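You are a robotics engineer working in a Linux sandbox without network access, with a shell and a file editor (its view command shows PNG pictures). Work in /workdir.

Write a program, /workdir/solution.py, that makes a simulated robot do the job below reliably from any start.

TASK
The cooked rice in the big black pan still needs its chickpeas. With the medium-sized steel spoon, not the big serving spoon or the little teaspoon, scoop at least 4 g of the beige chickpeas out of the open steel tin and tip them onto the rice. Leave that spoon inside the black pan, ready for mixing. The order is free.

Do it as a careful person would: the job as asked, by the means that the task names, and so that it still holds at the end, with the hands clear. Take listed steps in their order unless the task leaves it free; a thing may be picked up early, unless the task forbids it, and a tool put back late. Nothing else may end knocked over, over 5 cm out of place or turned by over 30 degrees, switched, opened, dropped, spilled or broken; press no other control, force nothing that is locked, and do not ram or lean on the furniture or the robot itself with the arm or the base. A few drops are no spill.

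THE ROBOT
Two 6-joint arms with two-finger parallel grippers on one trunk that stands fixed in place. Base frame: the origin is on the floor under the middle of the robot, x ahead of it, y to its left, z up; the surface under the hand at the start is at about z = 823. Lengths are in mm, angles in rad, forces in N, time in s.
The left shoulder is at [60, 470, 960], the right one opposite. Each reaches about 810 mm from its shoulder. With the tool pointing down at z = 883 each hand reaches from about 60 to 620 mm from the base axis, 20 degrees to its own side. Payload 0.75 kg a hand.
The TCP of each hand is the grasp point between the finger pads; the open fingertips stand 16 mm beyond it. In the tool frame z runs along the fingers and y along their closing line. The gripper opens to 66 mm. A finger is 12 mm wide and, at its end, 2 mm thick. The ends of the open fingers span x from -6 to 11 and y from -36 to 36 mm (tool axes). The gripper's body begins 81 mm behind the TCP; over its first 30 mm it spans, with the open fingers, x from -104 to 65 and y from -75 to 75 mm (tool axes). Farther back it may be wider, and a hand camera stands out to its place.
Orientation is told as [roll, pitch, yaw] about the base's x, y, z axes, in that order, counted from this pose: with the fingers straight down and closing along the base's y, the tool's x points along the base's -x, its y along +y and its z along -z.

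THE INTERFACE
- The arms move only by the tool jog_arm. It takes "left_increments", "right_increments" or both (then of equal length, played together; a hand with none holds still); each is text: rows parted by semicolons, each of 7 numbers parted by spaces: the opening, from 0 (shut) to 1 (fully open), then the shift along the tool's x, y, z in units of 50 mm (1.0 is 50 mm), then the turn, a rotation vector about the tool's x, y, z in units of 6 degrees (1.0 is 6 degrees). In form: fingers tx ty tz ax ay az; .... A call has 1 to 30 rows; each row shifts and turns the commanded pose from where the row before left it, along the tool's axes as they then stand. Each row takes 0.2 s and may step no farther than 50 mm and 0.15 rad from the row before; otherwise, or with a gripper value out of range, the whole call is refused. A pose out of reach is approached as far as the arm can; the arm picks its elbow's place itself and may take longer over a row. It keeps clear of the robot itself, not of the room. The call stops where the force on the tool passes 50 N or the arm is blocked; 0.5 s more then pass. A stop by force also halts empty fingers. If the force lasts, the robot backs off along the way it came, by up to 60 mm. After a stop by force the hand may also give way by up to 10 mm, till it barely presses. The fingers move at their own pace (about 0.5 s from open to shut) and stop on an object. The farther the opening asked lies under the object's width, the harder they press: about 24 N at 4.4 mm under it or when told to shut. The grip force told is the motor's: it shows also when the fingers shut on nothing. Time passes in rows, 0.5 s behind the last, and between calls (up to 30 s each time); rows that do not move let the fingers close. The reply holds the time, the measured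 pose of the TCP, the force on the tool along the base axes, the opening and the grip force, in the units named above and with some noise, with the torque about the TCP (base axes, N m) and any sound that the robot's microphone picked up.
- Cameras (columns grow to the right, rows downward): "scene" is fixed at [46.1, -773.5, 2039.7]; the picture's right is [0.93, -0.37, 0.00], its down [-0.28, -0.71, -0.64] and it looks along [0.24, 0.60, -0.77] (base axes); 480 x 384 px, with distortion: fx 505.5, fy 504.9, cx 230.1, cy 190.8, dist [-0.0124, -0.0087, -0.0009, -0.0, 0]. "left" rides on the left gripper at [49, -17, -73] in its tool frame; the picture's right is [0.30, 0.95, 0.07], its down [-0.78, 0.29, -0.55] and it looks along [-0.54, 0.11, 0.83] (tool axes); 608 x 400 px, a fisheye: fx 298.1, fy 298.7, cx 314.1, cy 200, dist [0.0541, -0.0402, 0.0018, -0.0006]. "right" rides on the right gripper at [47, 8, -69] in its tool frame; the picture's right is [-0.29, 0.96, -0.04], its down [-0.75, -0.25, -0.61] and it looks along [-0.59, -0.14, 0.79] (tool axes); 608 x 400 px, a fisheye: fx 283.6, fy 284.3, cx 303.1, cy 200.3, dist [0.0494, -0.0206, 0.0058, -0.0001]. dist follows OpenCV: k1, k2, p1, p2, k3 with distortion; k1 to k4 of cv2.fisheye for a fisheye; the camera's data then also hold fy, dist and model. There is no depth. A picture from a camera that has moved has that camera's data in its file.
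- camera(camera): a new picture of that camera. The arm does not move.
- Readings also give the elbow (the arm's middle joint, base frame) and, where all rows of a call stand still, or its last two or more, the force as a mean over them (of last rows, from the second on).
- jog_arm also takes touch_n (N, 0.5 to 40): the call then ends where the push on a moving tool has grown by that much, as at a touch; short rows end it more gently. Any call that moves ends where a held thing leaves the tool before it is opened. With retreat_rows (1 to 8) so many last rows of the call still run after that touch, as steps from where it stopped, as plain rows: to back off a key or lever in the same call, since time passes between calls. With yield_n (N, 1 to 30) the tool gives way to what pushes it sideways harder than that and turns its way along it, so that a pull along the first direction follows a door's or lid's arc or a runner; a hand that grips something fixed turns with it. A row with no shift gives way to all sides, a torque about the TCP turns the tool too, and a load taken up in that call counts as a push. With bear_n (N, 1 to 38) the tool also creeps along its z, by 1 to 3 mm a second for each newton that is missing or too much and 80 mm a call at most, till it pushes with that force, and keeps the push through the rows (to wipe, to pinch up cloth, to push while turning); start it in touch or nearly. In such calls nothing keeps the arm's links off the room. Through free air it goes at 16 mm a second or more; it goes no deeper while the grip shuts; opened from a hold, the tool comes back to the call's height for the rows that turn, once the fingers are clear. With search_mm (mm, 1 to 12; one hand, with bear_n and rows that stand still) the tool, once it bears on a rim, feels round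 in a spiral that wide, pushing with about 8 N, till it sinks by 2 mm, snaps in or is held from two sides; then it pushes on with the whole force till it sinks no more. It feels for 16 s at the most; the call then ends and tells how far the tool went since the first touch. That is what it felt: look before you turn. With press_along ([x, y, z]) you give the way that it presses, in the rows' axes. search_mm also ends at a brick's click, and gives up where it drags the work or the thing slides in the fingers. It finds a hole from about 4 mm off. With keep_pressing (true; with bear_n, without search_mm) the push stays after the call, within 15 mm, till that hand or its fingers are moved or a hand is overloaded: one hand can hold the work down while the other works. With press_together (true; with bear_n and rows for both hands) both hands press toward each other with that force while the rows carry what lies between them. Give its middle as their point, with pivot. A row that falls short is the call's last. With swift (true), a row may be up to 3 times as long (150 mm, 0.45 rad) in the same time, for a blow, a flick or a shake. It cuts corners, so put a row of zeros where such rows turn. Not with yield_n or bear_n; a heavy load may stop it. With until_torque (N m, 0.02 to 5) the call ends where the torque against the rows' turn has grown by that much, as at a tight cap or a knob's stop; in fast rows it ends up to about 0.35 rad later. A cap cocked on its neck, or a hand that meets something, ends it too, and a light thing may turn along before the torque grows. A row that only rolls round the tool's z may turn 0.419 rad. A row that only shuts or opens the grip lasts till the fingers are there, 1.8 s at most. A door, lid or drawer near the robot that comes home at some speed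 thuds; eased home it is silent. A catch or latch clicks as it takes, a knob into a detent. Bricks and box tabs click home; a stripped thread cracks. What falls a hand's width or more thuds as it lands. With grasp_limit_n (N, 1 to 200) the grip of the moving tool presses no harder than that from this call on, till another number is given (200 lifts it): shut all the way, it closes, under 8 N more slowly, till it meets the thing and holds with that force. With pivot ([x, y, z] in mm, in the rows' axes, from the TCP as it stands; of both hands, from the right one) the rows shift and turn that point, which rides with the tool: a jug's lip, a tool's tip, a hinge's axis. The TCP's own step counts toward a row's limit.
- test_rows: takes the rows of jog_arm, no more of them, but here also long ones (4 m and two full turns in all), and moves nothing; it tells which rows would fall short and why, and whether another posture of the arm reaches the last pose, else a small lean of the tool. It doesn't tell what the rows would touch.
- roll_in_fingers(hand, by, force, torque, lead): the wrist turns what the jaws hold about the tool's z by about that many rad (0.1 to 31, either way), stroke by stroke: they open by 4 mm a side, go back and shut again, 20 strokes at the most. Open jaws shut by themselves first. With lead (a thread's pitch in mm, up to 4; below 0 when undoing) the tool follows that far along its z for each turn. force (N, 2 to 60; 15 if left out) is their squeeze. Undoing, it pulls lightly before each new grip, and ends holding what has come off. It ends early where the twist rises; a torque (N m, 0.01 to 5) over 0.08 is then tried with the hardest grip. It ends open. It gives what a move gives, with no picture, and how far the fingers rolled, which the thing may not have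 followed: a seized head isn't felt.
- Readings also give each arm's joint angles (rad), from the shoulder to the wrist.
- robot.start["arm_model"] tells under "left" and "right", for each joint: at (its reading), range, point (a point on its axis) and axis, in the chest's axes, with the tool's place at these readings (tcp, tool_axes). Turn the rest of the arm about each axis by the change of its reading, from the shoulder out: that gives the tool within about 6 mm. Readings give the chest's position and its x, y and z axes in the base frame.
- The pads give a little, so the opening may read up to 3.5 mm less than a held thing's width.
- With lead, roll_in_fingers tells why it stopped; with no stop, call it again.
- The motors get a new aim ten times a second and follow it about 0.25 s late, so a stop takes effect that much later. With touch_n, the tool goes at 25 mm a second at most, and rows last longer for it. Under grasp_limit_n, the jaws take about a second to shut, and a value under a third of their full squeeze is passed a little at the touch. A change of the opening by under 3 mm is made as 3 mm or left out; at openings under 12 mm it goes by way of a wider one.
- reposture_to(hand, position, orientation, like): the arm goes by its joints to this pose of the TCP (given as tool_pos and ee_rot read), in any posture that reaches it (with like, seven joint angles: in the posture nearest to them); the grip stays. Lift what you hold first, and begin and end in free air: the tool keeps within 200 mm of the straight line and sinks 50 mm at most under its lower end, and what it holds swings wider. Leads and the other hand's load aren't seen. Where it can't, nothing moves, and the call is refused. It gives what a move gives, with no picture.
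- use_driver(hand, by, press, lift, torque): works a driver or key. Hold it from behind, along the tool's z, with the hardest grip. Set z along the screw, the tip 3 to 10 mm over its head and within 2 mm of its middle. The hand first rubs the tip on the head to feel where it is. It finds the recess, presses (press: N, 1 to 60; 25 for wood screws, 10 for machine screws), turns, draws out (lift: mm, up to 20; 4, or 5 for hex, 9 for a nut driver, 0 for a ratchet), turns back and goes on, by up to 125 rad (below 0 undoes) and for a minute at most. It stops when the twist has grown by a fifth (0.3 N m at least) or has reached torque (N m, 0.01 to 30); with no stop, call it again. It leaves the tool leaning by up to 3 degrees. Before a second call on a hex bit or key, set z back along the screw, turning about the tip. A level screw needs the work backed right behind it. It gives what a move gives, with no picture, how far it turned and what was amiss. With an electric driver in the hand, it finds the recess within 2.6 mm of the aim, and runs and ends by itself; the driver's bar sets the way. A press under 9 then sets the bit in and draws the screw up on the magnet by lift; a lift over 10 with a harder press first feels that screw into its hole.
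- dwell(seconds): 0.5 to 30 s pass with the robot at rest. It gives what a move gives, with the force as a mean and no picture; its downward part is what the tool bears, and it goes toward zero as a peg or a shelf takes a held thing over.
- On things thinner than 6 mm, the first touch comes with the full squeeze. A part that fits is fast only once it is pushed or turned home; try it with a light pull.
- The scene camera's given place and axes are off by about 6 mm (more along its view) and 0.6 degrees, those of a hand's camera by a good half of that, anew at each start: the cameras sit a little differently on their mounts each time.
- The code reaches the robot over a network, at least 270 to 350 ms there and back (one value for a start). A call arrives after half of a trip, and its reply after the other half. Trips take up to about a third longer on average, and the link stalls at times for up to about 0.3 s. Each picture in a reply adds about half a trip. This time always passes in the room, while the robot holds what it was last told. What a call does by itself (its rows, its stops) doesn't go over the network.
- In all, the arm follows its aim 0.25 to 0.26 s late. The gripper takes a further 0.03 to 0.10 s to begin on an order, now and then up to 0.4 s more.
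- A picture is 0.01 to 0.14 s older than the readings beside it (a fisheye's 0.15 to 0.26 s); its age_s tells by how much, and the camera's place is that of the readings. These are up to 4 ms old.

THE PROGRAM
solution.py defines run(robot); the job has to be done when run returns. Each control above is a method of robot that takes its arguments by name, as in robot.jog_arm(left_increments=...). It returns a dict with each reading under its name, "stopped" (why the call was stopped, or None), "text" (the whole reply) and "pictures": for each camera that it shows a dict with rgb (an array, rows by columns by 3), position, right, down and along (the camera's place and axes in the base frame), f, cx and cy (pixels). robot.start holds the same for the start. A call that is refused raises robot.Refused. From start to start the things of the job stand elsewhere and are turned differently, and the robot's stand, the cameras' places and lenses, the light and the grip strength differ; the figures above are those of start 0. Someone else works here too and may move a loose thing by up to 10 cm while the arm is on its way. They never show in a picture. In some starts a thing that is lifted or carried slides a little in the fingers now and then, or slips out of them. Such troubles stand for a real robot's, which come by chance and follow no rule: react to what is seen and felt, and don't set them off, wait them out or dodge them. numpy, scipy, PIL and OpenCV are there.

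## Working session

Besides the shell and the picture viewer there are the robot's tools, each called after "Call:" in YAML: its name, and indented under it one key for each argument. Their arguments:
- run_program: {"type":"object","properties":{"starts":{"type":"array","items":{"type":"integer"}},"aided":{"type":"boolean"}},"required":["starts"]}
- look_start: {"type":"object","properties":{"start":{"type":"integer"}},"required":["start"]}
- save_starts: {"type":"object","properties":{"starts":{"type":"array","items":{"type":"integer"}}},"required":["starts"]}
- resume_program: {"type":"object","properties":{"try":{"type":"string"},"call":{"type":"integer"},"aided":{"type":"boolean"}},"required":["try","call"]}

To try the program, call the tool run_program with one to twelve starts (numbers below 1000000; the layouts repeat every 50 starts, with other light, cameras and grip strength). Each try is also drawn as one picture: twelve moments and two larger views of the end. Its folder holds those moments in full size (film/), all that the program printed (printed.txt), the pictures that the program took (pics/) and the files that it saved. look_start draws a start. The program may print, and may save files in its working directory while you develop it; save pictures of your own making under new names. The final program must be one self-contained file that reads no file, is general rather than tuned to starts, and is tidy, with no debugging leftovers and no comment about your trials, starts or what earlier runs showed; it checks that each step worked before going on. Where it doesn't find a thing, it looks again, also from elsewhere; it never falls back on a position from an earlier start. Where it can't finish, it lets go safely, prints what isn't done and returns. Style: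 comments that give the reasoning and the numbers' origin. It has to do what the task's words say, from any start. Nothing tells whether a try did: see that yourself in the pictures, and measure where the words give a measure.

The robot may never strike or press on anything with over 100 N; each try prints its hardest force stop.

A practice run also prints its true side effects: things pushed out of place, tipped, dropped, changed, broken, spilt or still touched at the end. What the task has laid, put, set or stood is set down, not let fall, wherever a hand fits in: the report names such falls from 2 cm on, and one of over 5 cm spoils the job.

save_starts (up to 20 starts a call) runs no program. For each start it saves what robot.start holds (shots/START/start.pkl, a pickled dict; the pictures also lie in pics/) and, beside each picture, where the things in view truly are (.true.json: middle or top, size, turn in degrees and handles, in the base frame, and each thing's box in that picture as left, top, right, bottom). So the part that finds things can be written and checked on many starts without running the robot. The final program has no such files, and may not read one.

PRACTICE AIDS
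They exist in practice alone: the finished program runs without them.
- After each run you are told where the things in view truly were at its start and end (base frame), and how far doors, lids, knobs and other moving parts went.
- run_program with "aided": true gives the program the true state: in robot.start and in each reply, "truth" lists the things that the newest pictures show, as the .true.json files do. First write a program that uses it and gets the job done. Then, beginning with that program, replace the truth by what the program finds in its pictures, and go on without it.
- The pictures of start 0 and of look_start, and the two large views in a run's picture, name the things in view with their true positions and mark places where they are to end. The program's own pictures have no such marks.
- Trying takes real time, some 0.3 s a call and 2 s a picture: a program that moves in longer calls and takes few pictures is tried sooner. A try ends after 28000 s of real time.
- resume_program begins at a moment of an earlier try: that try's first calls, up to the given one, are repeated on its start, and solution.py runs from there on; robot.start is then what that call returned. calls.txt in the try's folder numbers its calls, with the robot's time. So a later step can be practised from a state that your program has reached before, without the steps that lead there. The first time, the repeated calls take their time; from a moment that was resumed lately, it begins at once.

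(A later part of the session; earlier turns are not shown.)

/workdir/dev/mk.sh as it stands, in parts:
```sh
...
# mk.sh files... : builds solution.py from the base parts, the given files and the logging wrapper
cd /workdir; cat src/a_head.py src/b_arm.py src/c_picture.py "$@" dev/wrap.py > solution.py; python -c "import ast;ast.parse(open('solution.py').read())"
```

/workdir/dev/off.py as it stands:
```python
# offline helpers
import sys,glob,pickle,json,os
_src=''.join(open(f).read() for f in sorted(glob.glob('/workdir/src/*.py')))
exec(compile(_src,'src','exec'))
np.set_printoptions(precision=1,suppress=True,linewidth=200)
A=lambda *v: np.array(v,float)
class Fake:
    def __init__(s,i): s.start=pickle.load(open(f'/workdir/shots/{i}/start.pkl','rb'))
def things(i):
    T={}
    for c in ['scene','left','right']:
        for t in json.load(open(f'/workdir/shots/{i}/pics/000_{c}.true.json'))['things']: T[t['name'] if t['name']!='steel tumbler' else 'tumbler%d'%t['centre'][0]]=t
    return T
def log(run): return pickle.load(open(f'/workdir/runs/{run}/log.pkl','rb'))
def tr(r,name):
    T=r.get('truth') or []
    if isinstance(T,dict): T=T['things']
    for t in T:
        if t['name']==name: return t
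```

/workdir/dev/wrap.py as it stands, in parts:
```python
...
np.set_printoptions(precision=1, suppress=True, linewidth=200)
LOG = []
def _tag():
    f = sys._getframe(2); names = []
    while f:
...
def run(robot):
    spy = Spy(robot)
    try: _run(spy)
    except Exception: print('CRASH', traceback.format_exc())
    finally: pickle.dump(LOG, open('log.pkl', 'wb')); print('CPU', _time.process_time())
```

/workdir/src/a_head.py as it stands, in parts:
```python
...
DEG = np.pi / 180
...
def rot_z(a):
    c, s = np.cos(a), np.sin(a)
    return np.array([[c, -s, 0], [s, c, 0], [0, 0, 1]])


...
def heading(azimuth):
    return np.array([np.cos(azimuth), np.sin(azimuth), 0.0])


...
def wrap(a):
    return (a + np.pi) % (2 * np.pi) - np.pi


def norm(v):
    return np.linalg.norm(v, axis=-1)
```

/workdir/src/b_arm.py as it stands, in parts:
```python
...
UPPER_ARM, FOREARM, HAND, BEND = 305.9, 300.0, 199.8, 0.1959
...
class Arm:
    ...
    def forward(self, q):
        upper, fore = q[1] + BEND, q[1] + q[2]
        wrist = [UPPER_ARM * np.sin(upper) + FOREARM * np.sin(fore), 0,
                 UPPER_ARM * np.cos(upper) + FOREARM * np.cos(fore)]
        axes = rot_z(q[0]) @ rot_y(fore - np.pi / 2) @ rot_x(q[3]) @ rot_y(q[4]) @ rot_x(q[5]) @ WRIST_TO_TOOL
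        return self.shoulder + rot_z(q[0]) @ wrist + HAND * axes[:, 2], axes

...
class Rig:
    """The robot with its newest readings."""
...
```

Call:
run_program:
  starts: [1,7,10,19,25,32]
  aided: true

```text
start 1: the program ran to its end; ended at 152 s after 78 calls; force stops 0; side effects: dessert spoon is still touched; picture: runs/013_start1/film.png
truly, at the start (base frame, mm): spoon middle [291.0, -346.0, 829.0], turned 103.0 degrees; chickpea tin middle [404.0, -180.0, 871.0], turned 93.0 degrees; black cooking pan middle [442.0, 124.0, 877.0], turned -37.0 degrees; steel tumbler middle [523.0, -165.0, 867.0], turned -97.0 degrees; steel tumbler middle [516.0, -286.0, 867.0], turned -58.0 degrees
truly, at the end (base frame, mm): spoon middle [242.0, -302.0, 825.0], turned 44.0 degrees; chickpea tin middle [404.0, -180.0, 871.0], turned 93.0 degrees; black cooking pan middle [442.0, 124.0, 877.0], turned -37.0 degrees; steel tumbler middle [523.0, -165.0, 867.0], turned -97.0 degrees; steel tumbler middle [516.0, -286.0, 867.0], turned -58.0 degrees; chickpea tin lid middle [492.0, 388.0, 828.0], turned -140.0 degrees; rice cooker heat dial middle [739.0, 113.0, 873.0], turned to 210.0 degrees (shut 210.0, open 0.0)
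truly, parts that move: large burner knob turns from 0 (shut) to 180 (open) degrees: 0 at the start, 0 to 0 on the way, 0 at the end; rice cooker heat dial turns from 210 (shut) to 0 (open) degrees: 210 at the start, 210 to 210 on the way, 210 at the end
. ] h[16.4  0.7 50.6] y88 t93
  #45 t78 R grip p[ 334.8 -174.6 1128.4] op35.5/0 F[-13  -5  -3] | c[16.  -0.  77.5] h[16.3  5.4 51.4] y85 t90
  #46 t83 R move p[ 347.  -180.8 1124.9] err[ 8.9 -7.5 -4.1] op36.2/1 F[-9 -7 -7] | c[-2.   9.4 73.2] h[ 1.  10.7 47.1] y76 t86
  #47 t84 R move p[ 342.3 -177.2 1126.9] err[ 4.2 -3.9 -2.1] op36.0/0 F[ 3  2 -7] | c[ 4.5  7.8 73.1] h[ 7.2  9.3 47.1] y74 t85
  #48 t85 R move p[ 338.7 -174.4 1128.6] err[ 0.6 -1.1 -0.4] op36.0/0 F[ 3  2 -4] | c[ 8.   3.7 74. ] h[10.6  5.4 47.9] y71 t84
  #49 cam right look
  #50 t87 R grip p[ 334.3 -171.1 1130.2] op0.0/29 F[-2  1 -2] | c[ 9.3 -6.3 76. ] h[12.5 -5.4 49.6] y80 t90
  #51 t88 L grip p[ 359.  -153.9 1061.9] op49.9/0 F[ 1 -2 -2] heard: thud
  #52 t90 L move p[ 365.7  -84.2 1058.7] err[-0.5  0.2 -6.7] op49.9/0 F[ 14 -16  -3]
  #53 t91 R grip p[ 336.6 -173.5 1130.2] op0.0/26 F[-1  0 -8]
  #54 cam right look
  #55 t96 L swing p[ 279.9  232.2 1134.4] err[-0.1  2.2  4.4] op66.0/0 F[  9 -11   6]
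  #56 t99 R swing p[ 347.  -187.3 1100.6] err[1.4 0.6 1.5] op0.0/26 F[10 12  6]
  #57 t100 R move p[ 344.8 -187.5 1079.2] err[-0.8  0.4  0.1] op0.0/25 F[ 9 12  7]
  #58 cam right look
lean 35
  #59 t104 L watch/swing p[ 351.3  -77.2 1080.6] err[-10.2  -5.4  -0.4] op66.0/0 F[-7 15 -5]
  #60 cam left look
  #61 t108 R  p[ 348.6 -187.4 1011.5] err[1.2 0.2 5.4] op0.0/26 F[ 0 -2 12]
  #62 cam right look
  #63 t113 R  p[ 340.6 -188.1  946.1] err[-2.3  0.3 -3.6] op0.0/26 F[1 2 5]
  #64 cam right look
  #65 t119 R  p[ 298.4 -194.2  926. ] err[-1.2  1.9 -2.8] op0.0/25 F[1 4 6]
  #66 cam left look
  #67 t123 R  p[ 258.9 -202.8  958.4] err[0.4 0.7 1.3] op0.0/26 F[  2   8 -12]
  #68 cam left look
  #69 cam right look
TIN {'name': 'chickpea tin', 'centre': [404.0, -180.0, 871.0], 'size': [84.0, 84.0, 100.0], 'yaw': 93.0, 'tilt': 0, 'foot_top_z': [821.0, 921.0], 'n': 69} [ 404. -180.  821.]
  #70 t128 L swing p[ 201.7  404.  1180.8] err[1.7 4.  0.8] op66.0/0 F[ 7 -4  9]
  #71 t134 R  p[ 305.1   31.9 1028.8] err[-0.1  1.3 -3.3] op0.0/26 F[ -3 -14   3]
  #72 t138 R  p[329.3  44.8 983.8] err[ 1.  -1.1 -2.9] op0.0/26 F[ -4 -16   0]
  #73 t142 R  p[325.4  53.7 989.8] err[-3.2  1.5 -1.1] op0.0/26 F[ -5 -18  -1]
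  #74 cam right look
  #75 t146 R  p[ 315.8   38.6 1080.7] err[-0.8  0.8 -8.3] op0.0/26 F[ 5 18  1]
  #76 t148 R swing p[ 301.7 -195.6 1136.3] err[-0.8 -0.   5.6] op0.0/26 F[ 5 13  4]
  #77 t152 L swing p[ 404.7  123.5 1100.2] err[ 2.7 -0.5 -0.8] op66.0/0 F[-20  22 -17]
  #78 cam left look
CPU 0.778529389

start 7: the program ran to its end; ended at 21 s after 13 calls; force stops 1, the hardest at 62 N; side effects: dessert spoon is still touched; picture: runs/013_start7/film.png
truly, at the start (base frame, mm): spoon middle [288.0, -262.0, 827.0], turned -74.0 degrees; chickpea tin middle [365.0, -106.0, 869.0], turned 11.0 degrees; black cooking pan middle [442.0, 190.0, 875.0], turned -78.0 degrees; steel tumbler middle [467.0, -134.0, 865.0], turned -98.0 degrees; steel tumbler middle [600.0, -220.0, 865.0], turned -47.0 degrees
truly, at the end (base frame, mm): spoon middle [287.0, -262.0, 827.0], turned -72.0 degrees; chickpea tin middle [365.0, -106.0, 869.0], turned 11.0 degrees; black cooking pan middle [442.0, 190.0, 875.0], turned -78.0 degrees; steel tumbler middle [467.0, -134.0, 865.0], turned -98.0 degrees; steel tumbler middle [600.0, -220.0, 865.0], turned -47.0 degrees; steel rice spoon middle [511.0, -509.0, 830.0], turned -78.0 degrees
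  #1 t2 L swing p[ 280.5  232.  1132.5] err[0.5 2.  2.5] op66.0/0 F[ 10 -11   9]
  #2 t6 R swing p[ 278.9 -230.2  957.9] err[-0.1  0.6  2.9] op36.0/0 F[10 13  2]
  #3 cam right look
  #4 t8 R swing p[ 279.  -232.   954.6] err[-0.  -1.2 -0.4] op36.0/0 F[0 1 4]
  #5 cam right look
  #6 t11 R move p[ 277.9 -230.7  880.1] err[-1.1  0.1  0.1] op36.0/0 F[2 2 7] | c[32.9 -0.9 53.1] h[ 5.7 -0.3 53.1] y-74 t0
  #7 cam right look
  #8 t13 R move p[ 278.9 -229.9  879.4] err[-0.1  0.9 -0.6] op36.0/0 F[-10 -10  -2] | c[33.2  0.2 52.5] h[ 6.   0.7 52.4] y-74 t0
  #9 cam right look
  #10 t16 R move p[ 280.4 -229.2  846.4] err[1.4 1.6 1.4] op36.0/0 F[2 3 7] | c[33.7  1.7 19.3] h[ 6.5  2.2 19.4] y-74 t0
  #11 t17 R move p[ 279.9 -231.7  844.4] err[ 0.9 -0.9 -0.6] op36.0/0 F[2 4 6] | c[31.4  0.6 17.3] h[ 4.2  1.  17.4] y-74 t0
  #12 t19 R move p[ 281.2 -231.5  835.9] err[ 2.2 -0.7  5.9] op37.2/3 F[ 4  0 31] | c[31.2  2.1  8.9] h[4.  2.5 8.9] y-74 t0
  #13 t20 R grip p[ 273.9 -233.4  835.8] op12.2/0 F[ 0 -2 -1] | c[30.8 -3.6  9.1] h[ 4.5 -3.   8.8] y-72 t4 STOP stopped in row 1 (right hand): the force on the tool passed its limit at 62 N (the readings are from after the stop); the commanded pose is now the measured one
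CRASH Traceback (most recent call last):
  File "solution.py", line 394, in run
    try: _run(spy)
         ~~~~^^^^^
  File "solution.py", line 300, in run
    R.grip(0)
    ~~~~~~^^^
  File "solution.py", line 220, in grip
    self._send([[0] * 6], **options)
    ~~~~~~~~~~^^^^^^^^^^^^^^^^^^^^^^
  File "solution.py", line 159, in _send
    raise Trouble(f"the {self.side} arm stopped: {reply['stopped'] or 'out of reach'}")
<run_path>.Trouble: the right arm stopped: stopped in row 1 (right hand): the force on the tool passed its limit at 62 N (the readings are from after the stop); the commanded pose is now the measured one

CPU 0.386598127

start 10: the program ran to its end; ended at 135 s after 70 calls; force stops 0; side effects: dessert spoon is still touched; picture: runs/013_start10/film.png
truly, at the start (base frame, mm): spoon middle [331.0, -268.0, 823.0], turned 17.0 degrees; chickpea tin middle [460.0, -95.0, 864.0], turned -39.0 degrees; black cooking pan middle [421.0, 196.0, 870.0], turned -94.0 degrees; steel tumbler middle [564.0, -176.0, 860.0], turned -70.0 degrees; steel tumbler middle [572.0, -72.0, 860.0], turned -94.0 degrees
truly, at the end (base frame, mm): spoon middle [408.0, -110.0, 1081.0], turned 6.0 degrees; chickpea tin middle [469.0, -73.0, 864.0], turned -26.0 degrees; black cooking pan middle [421.0, 196.0, 870.0], turned -94.0 degrees; steel tumbler middle [564.0, -176.0, 860.0], turned -70.0 degrees; steel tumbler middle [572.0, -72.0, 860.0], turned -94.0 degrees
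truly, parts that move: large burner knob turns from 0 (shut) to 180 (open) degrees: 0 at the start, 0 to 0 on the way, 0 at the end; left pot cupboard door turns from 0 (shut) to 108 (open) degrees: 0 at the start, 0 to 0 on the way, 0 at the end; rice cooker heat dial turns from 210 (shut) to 0 (open) degrees: 210 at the start, 210 to 210 on the way, 210 at the end
 p[ 350.9 -172.6 1115.7] op1.5/25 F[-11  -9  -4] | c[ 5.4 -1.7 71.5] h[ 5.2 -3.7 45.6] y95 t94
  #44 cam right look
  #45 t78 L swing p[ 275.8  228.5 1134.3] err[-4.2 -1.5  4.3] op65.9/0 F[ 6 -8  2]
  #46 t80 R swing p[ 401.  -105.1 1090.2] err[-1.1  0.9 -1.9] op1.5/26 F[-11 -17  -4] | c[ 4.5 -2.5 68. ] h[ 3.7 -5.2 41.9] y4 t73
  #47 t82 R move p[ 402.  -103.6 1070. ] err[-0.1  2.4 -2.1] op1.5/25 F[15 19  8] | c[ 4.8 -2.6 67.8] h[ 3.2 -5.5 41.7] y2 t73
  #48 t83 R move p[ 400.4 -104.6 1072.1] err[-1.7  1.4 -0. ] op1.5/25 F[13 19  8] | c[ 4.7 -2.7 68.2] h[ 3.8 -5.6 42.1] y3 t72
  #49 t84 R move p[ 400.7 -104.8 1072. ] err[-1.4  1.2 -0.1] op1.5/25 F[ 9 13  3] | c[ 5.3 -2.5 67.9] h[ 3.5 -5.5 41.9] y3 t72
  #50 cam right look
lean 30
  #51 t88 L watch/swing p[ 425.3   13.2 1097.4] err[14.1 16.7 13.9] op65.9/0 F[-11  35  -2]
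  #52 cam left look
  #53 t91 R  p[ 417.4 -117.3 1032. ] err[ 13.5 -11.8  32.9] op1.5/25 F[  3 -16  25] | c[ 4.3 -1.5 67.8] h[ 2.5 -4.7 41.8] y9 t72
  #54 cam right look
  #55 t98 R  p[ 394.1 -104.   952.8] err[-5.3  2.6 10.1] op1.5/25 F[5 8 4] | c[-2.9 -2.7 67.1] h[-3.  -5.1 41.3] y11 t52
  #56 cam right look
  #57 t103 R  p[ 351.9 -115.1  915.2] err[-4.7  1.5 -6.6] op1.5/26 F[2 2 6] | c[-15.8  -1.7  65. ] h[-14.9  -5.5  38.7] y14 t12
  #58 cam left look
  #59 t108 R  p[ 314.1 -124.1  952.2] err[-1.8  2.   2.1] op1.5/25 F[ 4 11 -7] | c[-15.7  -0.7  65.1] h[-14.7  -4.4  39.3] y14 t6
  #60 cam left look
  #61 cam right look
TIN {'name': 'chickpea tin', 'centre': [469.0, -73.0, 864.0], 'size': [84.0, 84.0, 100.0], 'yaw': -26.0, 'tilt': 0, 'foot_top_z': [814.0, 914.0], 'n': 61} [460. -95. 814.]
  #62 t113 L swing p[ 196.   402.5 1182.7] err[-4.   2.5  2.7] op65.9/0 F[ 7 -5  9]
  #63 t118 R  p[ 288.5   95.4 1019.8] err[-3.1  2.7 -5.3] op1.5/25 F[ -3 -18   4] | c[-14.4  -4.1  65.2] h[-15.1  -7.4  39.6] y37 t5
  #64 t122 R  p[313.9 109.6 977.2] err[ 0.4 -0.  -2.5] op1.5/25 F[ -4 -13   0] | c[-1.7 -1.5 67.2] h[-3.7 -4.3 40.7] y31 t44
  #65 t125 R  p[310.2 116.3 982.7] err[-3.1  0.4 -1.2] op1.5/26 F[ -4 -20   0] | c[-0.8  5.9 66.2] h[-3.1  3.  39.8] y39 t71
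  #66 cam right look
  #67 t129 R  p[ 300.8  101.  1074.3] err[-1.6  0.3 -7.7] op1.5/25 F[ 5 24  1] | c[-0.2 -3.9 66.3] h[-1.6 -6.3 40. ] y30 t33
  #68 t132 R swing p[ 358.2 -116.4 1126.5] err[-1.3 -0.5  2.8] op1.5/25 F[ 8 16  3] | c[ 4.5 -4.6 66.9] h[ 2.6 -7.2 41.4] y6 t52
  #69 t135 L swing p[ 379.3  192.9 1085.6] err[-1.7 -3.1 -8.4] op65.9/0 F[-12  12  -7]
  #70 cam left look
CPU 0.763982773

start 19: the program ran to its end; ended at 149 s after 74 calls; force stops 0; side effects: dessert spoon is still touched; picture: runs/013_start19/film.png
truly, at the start (base frame, mm): spoon middle [402.0, -342.0, 821.0], turned 145.0 degrees; chickpea tin middle [331.0, -107.0, 863.0], turned -19.0 degrees; black cooking pan middle [462.0, 198.0, 869.0], turned -100.0 degrees; steel tumbler middle [546.0, -180.0, 859.0], turned -67.0 degrees; steel tumbler middle [602.0, -264.0, 859.0], turned -118.0 degrees
truly, at the end (base frame, mm): spoon middle [271.0, -134.0, 1073.0], turned 22.0 degrees; chickpea tin middle [369.0, -121.0, 863.0], turned -40.0 degrees; black cooking pan middle [462.0, 198.0, 869.0], turned -100.0 degrees; chickpea tin lid middle [647.0, 404.0, 820.0], turned -80.0 degrees; steel tumbler middle [546.0, -180.0, 859.0], turned -67.0 degrees; top left drawer unit drawer middle [559.0, 240.0, 684.0], slid to 0.0 (shut 0.0, open 475.0)
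truly, parts that move: large burner knob turns from 0 (shut) to 180 (open) degrees: 0 at the start, 0 to 0 on the way, 0 at the end; top left drawer unit drawer slides from 0 (shut) to 475 (open) mm: 0 at the start, 0 to 0 on the way, 0 at the end
6
  #47 t86 L move p[ 394.5  -67.2 1058.9] err[13.5  6.6  2.6] op50.5/0 F[ 15 -16  -3] | c[ 6.4 35.6 79.9] h[29.5 31.4 90. ] y98 t96
  #48 t87 R grip p[ 354.6 -175.6 1116.5] op1.4/33 F[-2 -2  0] | c[-4.4  5.  65.2] h[-2.4  1.5 39.6] y98 t96
  #49 cam right look
  #50 t92 L swing p[ 279.4  233.1 1136.1] err[-0.6  3.1  6.1] op66.1/0 F[ 2 -2 -5]
  #51 t94 R swing p[ 275.2 -128.  1092. ] err[-0.7 -0.   0.9] op1.4/33 F[ 7 14  6] | c[-0.5  9.2 68.2] h[-0.   4.7 41.7] y25 t76
  #52 t96 R move p[ 274.5 -127.6 1071.7] err[-1.4  0.4  0.6] op1.4/32 F[ 6 14  6] | c[-0.7  8.4 68.3] h[-0.3  4.3 42.7] y25 t76
  #53 cam right look
lean 25
  #54 t100 L watch/swing p[ 306.9  -20.4 1092.4] err[2.2 0.1 1.5] op66.1/0 F[-10  20 -10]
  #55 cam left look
  #56 t103 R  p[ 276.2 -126.   999.7] err[-1.4  1.2  1.6] op1.4/33 F[1 1 6] | c[ 0.3  8.7 68.4] h[ 0.   4.  42.2] y27 t78
  #57 cam right look
  #58 t108 R  p[ 273.  -126.4  947.9] err[-0.4  2.6  6.2] op1.4/33 F[-2  2 11] | c[ 6.2  9.3 69.4] h[ 6.9  5.7 43.4] y24 t55
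  #59 cam right look
  #60 t114 R  p[ 233.6 -147.1  921.3] err[ 0.6 -0.7  0.5] op1.4/33 F[2 2 7] | c[23.7  8.7 69.3] h[21.7  5.5 43.8] y17 t14
  #61 cam left look
  #62 t118 R  p[ 194.1 -162.3  949. ] err[-0.5  0.6 -0.1] op1.7/33 F[ 0  6 -7] | c[24.6  8.1 69.8] h[22.   3.5 44. ] y17 t5
  #63 cam left look
  #64 cam right look
TIN {'name': 'chickpea tin', 'centre': [369.0, -121.0, 863.0], 'size': [84.0, 84.0, 100.0], 'yaw': -40.0, 'tilt': 0, 'foot_top_z': [813.0, 913.0], 'n': 64} [ 331. -107.  813.]
  #65 t123 L swing p[ 197.5  404.2 1182. ] err[-2.5  4.2  2. ] op66.1/0 F[ 8 -4  9]
  #66 t127 R  p[ 243.7  -65.3 1023.1] err[-0.6 -0.7 -1. ] op1.7/33 F[ -3 -10   4] | c[25.  12.4 70.8] h[21.7  7.8 44.8] y21 t5
  #67 t131 R  p[ 329.3   99.9 1020. ] err[ 1.2 -0.7 -4.1] op1.7/33 F[ -4 -16   4] | c[24.5 12.3 71.3] h[22.5  7.2 45.5] y29 t6
  #68 t134 R  p[350.5 116.7 978.5] err[-0.2  0.1 -0.2] op1.4/33 F[ -6 -20   1] | c[ 9.8  6.7 70.2] h[ 8.8  2.5 43.7] y33 t48
  #69 t138 R  p[349.4 124.1 982.3] err[-1.4  1.2 -0.6] op1.4/33 F[-1 -7  2] | c[11.   2.2 70.2] h[ 9.  -1.5 44. ] y40 t77
  #70 cam right look
  #71 t142 R  p[ 336.6  110.6 1069.5] err[ -2.6   2.5 -11.5] op1.4/33 F[ 6 24  2] | c[10.4  7.7 70.6] h[ 9.6  2.8 44.5] y31 t37
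  #72 t145 R swing p[ 233.8 -146.5 1130. ] err[-1.9 -1.3  7.3] op1.4/33 F[ 4 13  4] | c[ 3.3 11.7 68.9] h[ 3.1  6.9 42.5] y22 t56
  #73 t148 L swing p[ 424.5  199.3 1092.8] err[ 2.5  1.3 -0.2] op66.1/0 F[-18  14 -11]
  #74 cam left look
CPU 0.795270113

start 25: the program ran to its end; ended at 27 s after 16 calls; force stops 0; side effects: dessert spoon on the floor; dessert spoon was dropped, not set down; picture: runs/013_start25/film.png
truly, at the start (base frame, mm): spoon middle [392.0, -296.0, 835.0], turned -3.0 degrees; chickpea tin middle [431.0, -86.0, 876.0], turned -176.0 degrees; black cooking pan middle [460.0, 177.0, 883.0], turned 175.0 degrees; steel tumbler middle [543.0, -60.0, 872.0], turned -144.0 degrees; steel tumbler middle [627.0, -191.0, 872.0], turned -76.0 degrees
truly, at the end (base frame, mm): spoon middle [257.0, -288.0, 18.0], turned -15.0 degrees; chickpea tin middle [431.0, -86.0, 876.0], turned -176.0 degrees; black cooking pan middle [460.0, 177.0, 883.0], turned 175.0 degrees; steel tumbler middle [543.0, -60.0, 872.0], turned -144.0 degrees; steel tumbler middle [627.0, -191.0, 872.0], turned -76.0 degrees; teaspoon middle [618.0, -340.0, 831.0], turned -86.0 degrees; steel rice spoon middle [557.0, -419.0, 838.0], turned -75.0 degrees
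truly, parts that move: large burner knob turns from 0 (shut) to 180 (open) degrees: 0 at the start, 0 to 0 on the way, 0 at the end; left pot cupboard door turns from 0 (shut) to 108 (open) degrees: 0 at the start, 0 to 0 on the way, 0 at the end
 err[1.6 2.1 3.7] op66.1/0 F[  8 -12  12]
  #2 t5 R swing p[ 365.3 -294.3  966.2] err[0.8 0.3 4.2] op36.1/0 F[13  8  3]
  #3 cam right look
  #4 t7 R swing p[ 364.2 -294.6  959.7] err[-0.3 -0.  -2.3] op36.1/0 F[3 0 7] | c[-28.3  -0.6 124.6] h[ -2.3  -1.1 124.7] y-3 t0
  #5 cam right look
  #6 t10 R move p[ 364.6 -292.4  886.9] err[ 0.1  2.2 -0.1] op36.1/0 F[3 1 7] | c[-40.6 -69.9  51.8] h[-14.6 -71.1  51.8] y0 t17
  #7 t12 R move p[ 364.7 -293.5  886.1] err[ 0.2  1.1 -0.9] op36.1/0 F[11  8 -4] | c[-40.7 -68.3  51.5] h[-14.7 -69.7  51.4] y0 t17
  #8 cam right look
  #9 t14 R move p[ 373.5 -363.7  885.9] err[-1.   0.3 -1.1] op36.1/0 F[13  5  0] | c[-28.4  -0.5  51. ] h[-2.4 -0.7 50.9] y0 t17
  #10 cam right look
  #11 t17 R move p[ 373.7 -363.7  851. ] err[-0.8  0.3 -1. ] op36.1/0 F[3 1 7] | c[-28.3  -0.3  16. ] h[-2.3 -0.4 16. ] y0 t17
  #12 t19 R move p[ 374.4 -363.6  842.6] err[-0.1  0.4  5.6] op35.0/0 F[ 2 -2 24] | c[-27.6  -0.7   7.5] h[-1.6 -0.4  7.6] y0 t17
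  #13 t20 R grip p[ 374.3 -355.9  842.3] op8.7/28 F[-2  4 17] | c[-27.7   0.5   7.4] h[-1.7  0.8  7.3] y1 t12
  #14 t23 R move p[ 376.4 -366.   966.6] err[ 1.9 -2.  -0.4] op8.4/28 F[  0   1 -10] | c[-28.6  -1.    8.7] h[-2.6 -1.   7.6] y2 t14
  #15 cam right look
  #16 t27 R swing p[ 336.  -160.1 1065.7] err[ 2.6 -3.   1.7] op0.0/21 F[-6 -7 -7] STOP stopped in row 10 (right hand): the held thing left the tool; the commanded pose is now the measured one heard: thud, thud, thud
CRASH Traceback (most recent call last):
  File "solution.py", line 394, in run
    try: _run(spy)
         ~~~~^^^^^
  File "solution.py", line 303, in run
    R.swing(*compose(S,G)); R.move(*compose(S,G),within=2); rig.look('right')
    ~~~~~~~^^^^^^^^^^^^^^^
  File "solution.py", line 215, in swing
    self.follow(np.linspace(self.joints, goal, 25), speed=200, spin=0.68)
    ~~~~~~~~~~~^^^^^^^^^^^^^^^^^^^^^^^^^^^^^^^^^^^^^^^^^^^^^^^^^^^^^^^^^^
  File "solution.py", line 194, in follow
    self._play(np.array([np.interp(at, rows, column) for column in path.T]).T, learn)
    ~~~~~~~~~~^^^^^^^^^^^^^^^^^^^^^^^^^^^^^^^^^^^^^^^^^^^^^^^^^^^^^^^^^^^^^^^^^^^^^^^
  File "solution.py", line 176, in _play
    self._send(rows)
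    ~~~~~~~~~~^^^^^^
  File "solution.py", line 159, in _send
    raise Trouble(f"the {self.side} arm stopped: {reply['stopped'] or 'out of reach'}")
<run_path>.Trouble: the right arm stopped: stopped in row 10 (right hand): the held thing left the tool; the commanded pose is now the measured one

CPU 0.426124414

start 32: the program ran to its end; ended at 150 s after 77 calls; force stops 0; side effects: none; picture: runs/013_start32/film.png
truly, at the start (base frame, mm): spoon middle [475.0, -292.0, 829.0], turned -95.0 degrees; chickpea tin middle [477.0, -98.0, 870.0], turned 148.0 degrees; black cooking pan middle [462.0, 197.0, 876.0], turned -85.0 degrees; steel tumbler middle [633.0, -85.0, 866.0], turned -85.0 degrees
truly, at the end (base frame, mm): spoon middle [547.0, -243.0, 829.0], turned -94.0 degrees; chickpea tin middle [477.0, -98.0, 870.0], turned 148.0 degrees; black cooking pan middle [462.0, 197.0, 876.0], turned -85.0 degrees; steel tumbler middle [633.0, -85.0, 866.0], turned -85.0 degrees; steel tumbler middle [626.0, -213.0, 866.0], turned -84.0 degrees; chickpea tin lid middle [544.0, 490.0, 828.0], turned -45.0 degrees; rice cooker heat dial middle [793.0, 207.0, 872.0], turned to 210.0 degrees (shut 210.0, open 0.0)
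truly, parts that move: top left drawer unit drawer slides from 0 (shut) to 475 (open) mm: 0 at the start, 0 to 0 on the way, 0 at the end; rice cooker heat dial turns from 210 (shut) to 0 (open) degrees: 210 at the start, 210 to 210 on the way, 210 at the end
172.6 1114.2] op36.1/0 F[9 8 2]
  #41 t73 R move p[ 358.2 -173.7 1112.6] err[-0.1  1.1 -0.4] op36.1/0 F[13 11  7]
  #42 t74 R grip p[ 358.1 -173.6 1112.8] op0.0/25 F[11 11  5]
  #43 t75 R grip p[ 358.4 -174.1 1112.6] op36.1/0 F[11  8  5]
  #44 t79 R move p[ 360.1 -171.7 1114. ] err[-0.5 -0.3  0. ] op36.1/0 F[-10  -7  -7]
  #45 cam right look
  #46 t81 R grip p[ 360.8 -171.8 1113.8] op0.0/26 F[-11  -9 -10]
  #47 t83 L grip p[ 372.4 -148.7 1051.4] op50.5/0 F[ 4 -2 -6]
  #48 t85 L move p[ 378.4  -79.4 1053.8] err[ 0.6 -0.3 -2.5] op50.5/0 F[ 13 -15  -3]
  #49 t86 R grip p[ 360.8 -171.8 1113.8] op0.0/26 F[-12 -10 -11]
  #50 cam right look
  #51 t91 L swing p[ 277.8  232.7 1134.5] err[-2.2  2.7  4.5] op65.4/0 F[ 8 -7  3]
  #52 t93 R swing p[ 418.5 -106.8 1097.6] err[-0.3  0.7 -0.5] op0.0/26 F[-12 -16 -11]
  #53 t95 R move p[ 419.4 -106.  1075.8] err[ 0.6  1.5 -2.3] op0.0/26 F[14 16  7]
  #54 t96 R move p[ 418.6 -107.2 1075.9] err[-0.2  0.3 -2.2] op0.0/26 F[15 18  8]
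  #55 t97 R move p[ 417.5 -106.3 1075.5] err[-1.3  1.2 -2.6] op0.0/26 F[ 7 10  0]
  #56 t99 R move p[ 418.  -106.8 1075.4] err[-0.8  0.7 -2.7] op0.0/25 F[ 6  9 -1]
  #57 cam right look
lean 35
  #58 t102 L watch/swing p[ 416.8    5.  1083. ] err[-2.3  2.2  3. ] op65.4/0 F[-12  18  -8]
  #59 cam left look
  #60 t106 R  p[ 425.9 -108.5 1031.4] err[ 5.3 -1.3 26.3] op0.0/26 F[ 6  0 25]
  #61 cam right look
  #62 t112 R  p[ 411.2 -107.6  965. ] err[-5.   0.5 16.3] op0.0/26 F[2 2 5]
  #63 cam right look
  #64 t117 R  p[ 367.6 -113.9  919.3] err[-5.5  3.1 -8.5] op0.0/26 F[1 3 6]
  #65 cam left look
  #66 t122 R  p[ 331.2 -122.7  959.5] err[-1.   2.8  3.4] op0.0/26 F[  4  11 -12]
  #67 cam left look
  #68 cam right look
TIN {'name': 'chickpea tin', 'centre': [477.0, -98.0, 870.0], 'size': [84.0, 84.0, 100.0], 'yaw': 148.0, 'tilt': 0, 'foot_top_z': [820.0, 920.0], 'n': 68} [477. -98. 820.]
  #69 t127 L swing p[ 197.7  404.9 1184. ] err[-2.3  4.9  4. ] op65.4/0 F[ 7 -5  9]
  #70 t132 R  p[ 327.5  100.4 1028.5] err[-0.5  0.7 -2.6] op0.0/26 F[ -4 -17   4]
  #71 t136 R  p[351.3 114.8 983.9] err[ 0.7 -0.8 -1.7] op0.0/26 F[ -7 -22  -1]
  #72 t140 R  p[350.2 122.3 989. ] err[-0.5  0.3 -0.9] op0.0/26 F[ -4 -20  -3]
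  #73 cam right look
  #74 t143 R  p[ 337.3  109.1 1079.9] err[-1.8  1.9 -8.1] op0.0/26 F[ 6 25  1]
  #75 t146 R swing p[ 374.3 -116.8 1132.4] err[-1.7 -0.4  2.7] op0.0/26 F[ 8 16  5]
  #76 t149 L swing p[ 424.5  196.4 1100.8] err[ 2.5 -0.6  0.8] op65.4/0 F[-16  13 -10]
  #77 cam left look
CPU 0.804634936
```

```bash
cd /workdir && python - <<'EOF'
s=open('dev/wrap.py').read()
s=s.replace("LOG = []","LOG = []\n_out = open('trace.txt', 'w'); _print = print\ndef print(*a, **k): _print(*a, **k, file=_out, flush=True)")
s=s.replace("except Exception: print('CRASH', traceback.format_exc())","except Exception as e: print('CRASH', traceback.format_exc()); _print('CRASH', repr(e)[:150])")
open('dev/wrap.py','w').write(s)
EOF
for s in 1 10 19; do echo == $s; grep -v "cam " runs/013_start$s/printed.txt | sed -n '6,42p' | sed 's/ p\[[^]]*\]//; s/  */ /g' | cut -c1-130; done
```

```text
== 1
 #9 t15 R move err[-1. -1. -1.4] op36.0/0 F[2 0 5] | c[-28.4 -1.4 51.5] h[-2.7 -1.8 51.6] y103 t0
 #11 t18 R move err[0.3 0.2 1.4] op36.0/0 F[2 0 6] | c[-27.3 0.4 19.5] h[-1.6 0.3 19.4] y103 t0
 #12 t20 R move err[0.4 0.3 5.1] op34.8/0 F[-3 -2 24] | c[-27.3 0.5 8.2] h[-1.6 0.3 8.1] y103 t0
 #13 t21 R grip op8.6/32 F[ 0 0 18] | c[-26.7 -1.8 8. ] h[-0.7 1.2 7.8] y96 t5
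 #14 t24 R move err[ 0.1 -1.7 0.4] op8.6/33 F[ 1 2 -10] | c[-28.9 -1.1 9.5] h[-2.7 0.8 9.4] y98 t5
 #16 t28 R swing err[ 1.7 -0.7 -0.4] op8.4/33 F[-11 -13 -8] | c[-21.9 -2.8 13.7] h[ 3.8 -2.2 8.6] y11 t12
 #17 t30 R move err[-0. 2. 0.7] op8.4/33 F[ 4 3 -3] | c[-22.4 -3.7 12.8] h[ 4. -1.9 7.7] y11 t13
 #18 t31 R move err[ 0.3 2.5 -0.7] op8.4/33 F[12 15 6] | c[-22.2 -3.2 12.4] h[ 4.2 -1.4 8.3] y11 t13
 #19 t32 R move err[-0.3 1.9 -0.9] op8.4/33 F[12 16 6] | c[-21.7 -3.6 13.1] h[ 3.7 -1.9 8.1] y12 t13
 #20 t34 R move err[ 0.4 0.9 -0.4] op8.4/33 F[11 14 4] | c[-22. -3.6 12.6] h[ 4.4 -1.7 7.6] y12 t13
 #22 t38 L swing err[-0.5 -0.5 0.1] op49.9/0 F[-12 15 0] | c[17.6 9.4 77.9] h[41. 0.2 84.7] y12 t13
 #23 t41 L move err[10. 4.9 -3.2] op49.9/0 F[-12 24 -1] | c[26.1 1.9 16.1] h[50.7 -7.4 22.3] y11 t13
 #24 t42 L move err[10. 3.9 -2.8] op49.7/0 F[-6 18 0] | c[27.2 2. 15.3] h[50.7 -7.2 21.5] y11 t13
 #25 t43 L move err[8.3 2.8 1.4] op49.2/0 F[-5 19 -6] | c[26.6 2.5 14.3] h[50. -6.7 20.7] y11 t13
 #26 t44 L move err[7.2 2.7 2. ] op49.2/0 F[16 -5 0] | c[26.5 3.1 14.3] h[49.9 -6.2 20.8] y12 t13
 #28 t46 L grip op1.0/33 F[4 1 1] | c[13.4 7.2 6.1] h[38.5 3.2 13.5] y12 t10
 #29 t48 R grip op49.4/0 F[6 9 8] | c[-23.2 -3.8 10.3] h[ 3.2 -1.6 12.4] y10 t5
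 #30 t50 R move err[-0.1 0.6 -2.1] op49.9/0 F[-14 -15 -16] | c[-13.7 -6. 108.1] h[ 12.4 -3. 110.4] y9 t5
 #31 t55 L move err[-23.1 -9.1 -3.6] op0.0/30 F[ 6 -8 -2] | c[-3.7 19.2 4.8] h[20.1 18.8 14.2] y66 t84
 #32 t56 L move err[-2.3 -0.6 2. ] op0.0/29 F[-7 9 -5] | c[-4.2 19.1 5.7] h[19.5 18.9 15.1] y68 t83
 #33 t57 L move err[-1.5 -0.9 2.9] op0.0/30 F[ 6 -7 0] | c[-4.1 18.9 5.2] h[19.6 18.6 15.7] y67 t83
 #34 t58 L move err[-0.8 -0.9 1.9] op0.0/30 F[ 10 -13 1] | c[-4. 19.6 5.3] h[19.7 19.5 14.7] y68 t83
 #35 t62 R swing err[-0.5 -3.2 2.1] op49.9/0 F[13 10 14]
 #36 t65 R move err[ 0.6 -1.2 0.8] op49.9/0 F[1 1 8] | c[ 9.4 13.8 74.9] h[11. 16.1 49.1] y69 t83
 #38 t66 R grip op0.0/23 F[-1 5 9] | c[ 9.1 -3.3 75.4] h[12.6 -3.7 50.1] y82 t92
 #39 t68 R grip op36.0/0 F[1 2 7] | c[ 7.9 8.7 74.8] h[11.4 10. 48.3] y74 t85
 #40 t72 R move err[-6.8 3.2 1.3] op36.0/1 F[ 5 10 9] | c[17.4 7.3 76.3] h[17.6 11.1 49.6] y84 t89
 #41 t73 R move err[-7. 3. 0.7] op36.0/0 F[-17 -7 -7] | c[18.7 7.1 75.9] h[18.7 11.3 50.1] y84 t89
 #42 t74 R move err[-4.3 3.2 0.2] op35.8/0 F[-18 -6 -7] | c[17.2 6.3 75.3] h[18.2 10.7 49.6] y85 t90
 #43 t76 R move err[-3. 2.7 0.2] op35.5/0 F[-17 -5 -6] | c[15.5 5.8 75.5] h[16.7 10.2 49.8] y86 t91
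 #44 t77 R grip op0.0/26 F[-18 -10 -10] | c[15.1 -0.4 77. ] h[16.4 0.7 50.6] y88 t93
 #45 t78 R grip op35.5/0 F[-13 -5 -3] | c[16. -0. 77.5] h[16.3 5.4 51.4] y85 t90
 #46 t83 R move err[ 8.9 -7.5 -4.1] op36.2/1 F[-9 -7 -7] | c[-2. 9.4 73.2] h[ 1. 10.7 47.1] y76 t86
 #47 t84 R move err[ 4.2 -3.9 -2.1] op36.0/0 F[ 3 2 -7] | c[ 4.5 7.8 73.1] h[ 7.2 9.3 47.1] y74 t85
 #48 t85 R move err[ 0.6 -1.1 -0.4] op36.0/0 F[ 3 2 -4] | c[ 8. 3.7 74. ] h[10.6 5.4 47.9] y71 t84
 #50 t87 R grip op0.0/29 F[-2 1 -2] | c[ 9.3 -6.3 76. ] h[12.5 -5.4 49.6] y80 t90
 #51 t88 L grip op49.9/0 F[ 1 -2 -2] heard: thud
== 10
 #10 t14 R move err[-0.7 1.2 -0.6] op36.0/0 F[4 0 8] | c[-27.7 -1.5 16.5] h[-1.5 -0.8 16.4] y19 t17
 #11 t16 R move err[-0.5 1.4 5.8] op35.6/0 F[-5 -4 23] | c[-27.5 -1.6 7.9] h[-1.2 -0.9 7.8] y19 t17
 #12 t17 R grip op8.7/25 F[-6 6 22] | c[-28. 1. 7.6] h[-2.1 -0.8 7.4] y22 t14
 #13 t20 R move err[ 0.6 -0.5 -0.4] op8.5/25 F[ 0 1 -10] | c[-29.3 -2. 7.8] h[-3.6 -2.9 7.6] y21 t12
 #15 t23 R swing err[ 2.3 -2.4 1.3] op8.5/25 F[-12 -14 -10] | c[-31.1 -0.3 6.6] h[-5.2 -0.8 7.4] y15 t12
 #16 t25 R move err[-0.4 1. 1.5] op8.5/25 F[ -9 -13 -7] | c[-31.7 -1. 7.7] h[-4.8 -1.2 7.5] y16 t12
 #18 t29 L swing err[ 1.5 1.8 -2.5] op50.0/0 F[-12 14 1] | c[10.2 1.6 74.1] h[34.1 -3.1 83.2] y16 t12
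 #19 t32 L move err[ 4.4 0.9 -1.7] op49.8/0 F[-13 20 0] | c[13.4 2.2 3.3] h[38.5 -1.6 12.3] y16 t12
 #20 t33 L move err[ 3.8 0.5 -1.6] op49.8/0 F[-4 7 -5] | c[13.8 2.2 3. ] h[38.9 -1.6 12.1] y16 t12
 #21 t34 L move err[ 3.3 0.6 -2.8] op50.0/0 F[ 9 -9 -3] | c[14.2 1. 2.1] h[38.3 -2.7 11.1] y16 t12
 #22 t36 L move err[ 1.7 0.7 -4.9] op49.7/0 F[ 9 -6 -4] | c[12.2 -0.8 2.1] h[37.2 -4.6 11.3] y16 t12
 #24 t37 L grip op0.0/22 F[ 3 -4 -4] | c[ 8.8 9.2 -0.8] h[33.4 3.5 9.5] y16 t9
 #25 t38 R grip op49.7/0 F[-11 -13 -9] | c[-28.5 -0.9 11.9] h[-2.5 -1.2 12. ] y15 t3
 #26 t41 R move err[-1.3 1.1 -0.6] op49.7/0 F[-15 -16 -18] | c[-29.4 -2.1 111.4] h[ -3.4 -2.4 111.4] y15 t3
 #27 t45 L move err[-3.1 -0.4 -0.6] op0.0/21 F[ 0 1 -3] | c[-1.8 10.4 -0. ] h[22.3 4.6 10.3] y88 t91
 #28 t46 L move err[-0.7 -0.9 -0.2] op0.0/20 F[ 8 -8 -2] | c[-1.3 10.7 -0.6] h[22.9 5.4 9.8] y89 t92
 #29 t50 R swing err[-1.9 -0.1 -1.8] op49.7/0 F[14 10 15]
 #30 t52 R move err[ 2. -2.3 -2. ] op49.7/0 F[2 0 8] | c[ 1.6 5.4 70.1] h[ 3.1 4. 43.3] y89 t91
 #31 t53 R move err[-0.3 -1.4 -0.6] op49.7/0 F[-12 -11 -12] | c[ 2. 3.2 71.2] h[ 3.8 1.8 44.5] y89 t91
 #33 t55 R grip op1.5/25 F[-9 -5 0] | c[ 2. -0.9 71.7] h[ 3.8 -4.2 45.1] y93 t93
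 #34 t56 R grip op35.6/0 F[-11 -7 -7] | c[ 1.5 -0.6 71.7] h[ 3.4 -2.9 45. ] y92 t92
 #35 t60 R move err[ 1.1 -0.8 0.4] op35.6/0 F[14 10 9] | c[ 2.8 -1.1 72.4] h[ 4.2 0.7 45.6] y90 t92
 #36 t62 R grip op10.8/25 F[11 10 4] | c[ 2.7 1.5 72.1] h[ 5. 2.3 45.8] y91 t92
 #37 t63 R grip op35.7/0 F[9 8 2] | c[ 2. 0.7 72.1] h[ 4.3 0.6 46.2] y90 t91
 #38 t67 R move err[-0.6 0.4 -0.1] op35.7/0 F[-9 -6 -7] | c[ 4.2 -1. 71.8] h[ 4.1 -3.1 45.9] y90 t92
 #40 t69 R grip op1.5/25 F[-12 -8 -4] | c[ 4.4 -1.6 71.9] h[ 4.2 -4.6 46.1] y94 t93
 #41 t70 L grip op50.4/0 F[ 1 -2 -3] | c[-1.7 10.5 0.1] h[22.4 5.8 8.6] y95 t94
 #42 t72 L move err[ 0.5 -1.3 -2.9] op50.4/0 F[ 14 -17 -4] | c[ 1. 10.8 68.7] h[25.2 6. 78.3] y95 t94
 #43 t73 R grip op1.5/25 F[-11 -9 -4] | c[ 5.4 -1.7 71.5] h[ 5.2 -3.7 45.6] y95 t94
 #45 t78 L swing err[-4.2 -1.5 4.3] op65.9/0 F[ 6 -8 2]
 #46 t80 R swing err[-1.1 0.9 -1.9] op1.5/26 F[-11 -17 -4] | c[ 4.5 -2.5 68. ] h[ 3.7 -5.2 41.9] y4 t73
 #47 t82 R move err[-0.1 2.4 -2.1] op1.5/25 F[15 19 8] | c[ 4.8 -2.6 67.8] h[ 3.2 -5.5 41.7] y2 t73
 #48 t83 R move err[-1.7 1.4 -0. ] op1.5/25 F[13 19 8] | c[ 4.7 -2.7 68.2] h[ 3.8 -5.6 42.1] y3 t72
 #49 t84 R move err[-1.4 1.2 -0.1] op1.5/25 F[ 9 13 3] | c[ 5.3 -2.5 67.9] h[ 3.5 -5.5 41.9] y3 t72
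lean 30
 #51 t88 L watch/swing err[14.1 16.7 13.9] op65.9/0 F[-11 35 -2]
 #53 t91 R err[ 13.5 -11.8 32.9] op1.5/25 F[ 3 -16 25] | c[ 4.3 -1.5 67.8] h[ 2.5 -4.7 41.8] y9 t72
== 19
 #9 t13 R move err[ 0.4 0.6 -1. ] op36.0/0 F[-10 -4 -1] | c[32.6 -0.7 51.9] h[ 6.8 -1. 52. ] y145 t0
 #11 t15 R move err[-0.5 0.5 0.9] op36.0/0 F[ 1 -1 5] | c[31.7 -0.1 19. ] h[ 5.9 -0.3 18.9] y145 t0
 #12 t17 R move err[-0.4 1.5 4.5] op36.5/2 F[ 1 0 17] | c[31.3 -0.9 7.3] h[ 5.5 -1.2 7.5] y145 t0
 #13 t19 R grip op8.4/33 F[-4 -4 16] | c[31.3 2.3 5.9] h[4.9 1.1 7.1] y142 t0
 #14 t22 R move err[-0.8 1.8 1.6] op8.4/33 F[ 0 0 -9] | c[32.2 3. 5.7] h[5.8 1.8 6.6] y143 t1
 #16 t26 R swing err[ 0.3 -0.7 0.8] op8.4/34 F[-12 -8 -6] | c[27.7 4.4 8.5] h[2. 3.1 6.6] y-103 t5
 #17 t31 R swing err[-0.1 2.2 0.5] op8.4/33 F[-11 -13 -9] | c[27. -2.3 6.6] h[ 1.3 -3. 5.5] y13 t6
 #18 t32 R move err[-1.1 1. -0.4] op8.4/33 F[11 14 3] | c[28.1 -2.1 6.5] h[ 1.4 -3.2 5.6] y13 t6
 #20 t37 L swing err[ 1.1 -0.2 -2.7] op49.9/0 F[-13 14 0] | c[19. -1.2 73. ] h[43. -6.5 80.8] y13 t6
 #21 t40 L move err[ 1.4 -1.4 -2.2] op49.9/0 F[-15 20 0] | c[19.4 -0.3 1.7] h[43.4 -5.4 9.3] y13 t6
 #22 t41 L move err[ 0.9 -1.4 -1.4] op49.9/0 F[ 13 -17 0] | c[19.1 0.6 1.7] h[43.1 -4.6 9.4] y13 t6
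 #23 t42 L move err[ 0.2 -1. -3.6] op49.9/0 F[ 13 -17 -2] | c[18. -1.5 2. ] h[41.9 -6.8 9.8] y13 t6
 #24 t44 L move err[-1.1 -0.7 -5.3] op49.9/0 F[ 14 -20 -3] | c[16.4 -3.1 2.2] h[40.3 -8.4 10. ] y13 t7
 #26 t45 L grip op0.0/29 F[ 4 -9 -1] | c[15.4 5.9 1.5] h[39.6 2.7 9.7] y13 t4
 #27 t47 R grip op50.2/0 F[ 9 12 3] | c[27.5 -2.8 7.3] h[ 1.8 -3.7 8.3] y13 t3
 #28 t49 R move err[-0.1 -0.2 1.6] op50.2/0 F[-13 -14 -14] | c[ 26.7 -2.7 109.2] h[ 1. -3.6 109.9] y13 t3
 #29 t54 L move err[-7.6 -2.1 -1. ] op0.0/28 F[ 0 -3 -5] | c[ 7.1 11.4 2.3] h[31.5 8.5 11.3] y71 t84
 #30 t55 L move err[-7.7 -2.3 -0.6] op0.0/29 F[ 8 -13 -4] | c[ 6.7 11.3 3.1] h[31. 8.7 11.2] y72 t84
 #31 t56 L move err[-7.4 -2.5 -1.1] op0.0/29 F[ 2 -8 -6] | c[ 6.8 10.7 2.8] h[31.4 9.6 10.9] y72 t84
 #32 t57 L move err[-5.1 -2.8 -0.9] op0.0/31 F[ 8 -18 -4] | c[ 6.6 11.2 2.4] h[31.2 10.2 10.5] y70 t83
 #33 t62 R swing err[-1.2 -1.4 1.9] op50.2/0 F[13 9 11]
 #34 t64 R move err[ 2.8 -2.2 -0.2] op50.2/0 F[2 0 7] | c[-5.8 -6.1 65.4] h[-6. -7.7 38.5] y88 t90
 #35 t66 R move err[ 0. 0.6 -0.6] op50.2/0 F[0 0 4] | c[-3. -9.7 64.2] h[ -3.4 -11.1 37.3] y88 t90
 #37 t67 R grip op2.0/30 F[ 0 -4 2] | c[-2.6 1.6 63.1] h[-3.5 -0.9 37.6] y89 t92
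 #38 t69 R grip op36.0/0 F[3 1 6] | c[-2.9 -8.4 63.2] h[ -4.2 -10.7 36.8] y89 t91
 #39 t73 R move err[ 1.7 -1.4 0.4] op36.0/0 F[11 9 6] | c[ 4.5 -9.2 65.5] h[ 7.2 -10.5 39.1] y89 t90
 #40 t74 R move err[ 1. -0.7 0.3] op36.0/0 F[11 9 7] | c[ 5.6 -8.3 65.3] h[ 8.2 -9.7 38.8] y88 t90
 #41 t75 R grip op10.4/33 F[10 10 5] | c[ 6. -7.7 65.5] h[ 7.8 -6. 38.8] y88 t90
 #42 t76 R grip op36.2/0 F[8 5 2] | c[ 5.9 -7.8 65.5] h[ 8.7 -6.2 38.8] y88 t90
 #43 t81 R move err[-1.3 -0.2 0.3] op36.2/0 F[-11 -8 -9] | c[-5.6 -5.4 66. ] h[-3.8 -7.9 39.3] y88 t89
 #45 t82 R grip op1.7/33 F[ 1 -3 3] | c[-7. 3.3 65.9] h[-4.3 0.4 38.9] y91 t93
 #46 t84 L grip op50.5/0 F[ 1 -2 -6] | c[ 9. 20. 1.3] h[32.2 15.2 13. ] y96 t96
 #47 t86 L move err[13.5 6.6 2.6] op50.5/0 F[ 15 -16 -3] | c[ 6.4 35.6 79.9] h[29.5 31.4 90. ] y98 t96
 #48 t87 R grip op1.4/33 F[-2 -2 0] | c[-4.4 5. 65.2] h[-2.4 1.5 39.6] y98 t96
 #50 t92 L swing err[-0.6 3.1 6.1] op66.1/0 F[ 2 -2 -5]
 #51 t94 R swing err[-0.7 -0. 0.9] op1.4/33 F[ 7 14 6] | c[-0.5 9.2 68.2] h[-0. 4.7 41.7] y25 t76
 #52 t96 R move err[-1.4 0.4 0.6] op1.4/32 F[ 6 14 6] | c[-0.7 8.4 68.3] h[-0.3 4.3 42.7] y25 t76
```

```bash
cd /workdir && cat > dev/fit1.py <<'EOF'
exec(open('/workdir/dev/off.py').read())
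np.set_printoptions(precision=1)
rig=Rig(Fake(0)); R=rig.right
for run,n0 in (('013_start10',43),('013_start19',48)):
    D=[]
    for e in log(run):
        r=e['r']
        if e['kind']=='jog_arm' and e['n']>=n0 and e['side']=='right' and tr(r,'spoon') and e['n'] not in (53,):
            rig.reading=r; t=tr(r,'spoon'); D.append((R.joints,A(*t['centre']),A(*t['handles'][0]),e['way'],t['tilt']))
    for mode in (0,1,2):
        def res(x):
            o=[]
            for q,c,h,way,tilt in D:
                p,ax=R.forward(q); el=R.shoulder+rot_z(q[0])@A(np.sin(q[1]+BEND),0,np.cos(q[1]+BEND))*UPPER_ARM; com=p-120*ax[:,2]
                g=np.zeros(6); g[1]=norm((com-R.shoulder)[:2])/500*x[12]; g[2]=((com-el)@heading(q[0]))/300*x[13]
                p,ax=R.forward(q+(x[:6]+g*(mode>0)+way*x[14]*(mode>1))*DEG)
                o+=[*(p+ax@x[6:9]-c),*(p+ax@x[9:12]-h)]
            return np.r_[o,x[:6]*0.15,x[12:]*0.3]
        s=optimize.least_squares(res,np.r_[np.zeros(6),0,0,68,0,0,42,0,0,0]); r=s.fun[:6*len(D)]
        print(run,mode,len(D),'rms %.2f max %.1f'%(r.std(),abs(r).max()),s.x)
EOF
python dev/fit1.py
```

```text
013_start10 0 13 rms 0.86 max 2.9 [ 0.8  0.5 -0.6 -2.7  0.3 -0.   3.6  2.9 68.4  2.8 -0.7 42.4  0.   0.   0. ]
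013_start10 1 13 rms 0.83 max 2.8 [ 0.8  1.1 -1.  -2.6  0.4  0.   4.   2.9 67.9  3.2 -0.8 42.  -0.5  0.2  0. ]
013_start10 2 13 rms 0.72 max 2.0 [ 0.8  1.4 -1.3 -2.5  0.5 -0.   3.7  2.8 67.6  2.9 -0.8 41.7 -0.7  0.3  0.1]
013_start19 0 13 rms 0.71 max 2.8 [-0.9 -0.2  0.1  3.2 -0.5 -0.   5.   2.8 67.6  4.2 -0.7 41.4  0.   0.   0. ]
013_start19 1 13 rms 0.69 max 2.8 [-0.9  0.  -0.1  3.3 -0.5  0.   5.3  2.7 67.4  4.5 -0.8 41.2 -0.2  0.1  0. ]
013_start19 2 13 rms 0.69 max 2.8 [-0.9  0.  -0.1  3.3 -0.5  0.   5.2  2.7 67.3  4.4 -0.8 41.2 -0.2  0.1  0. ]
```

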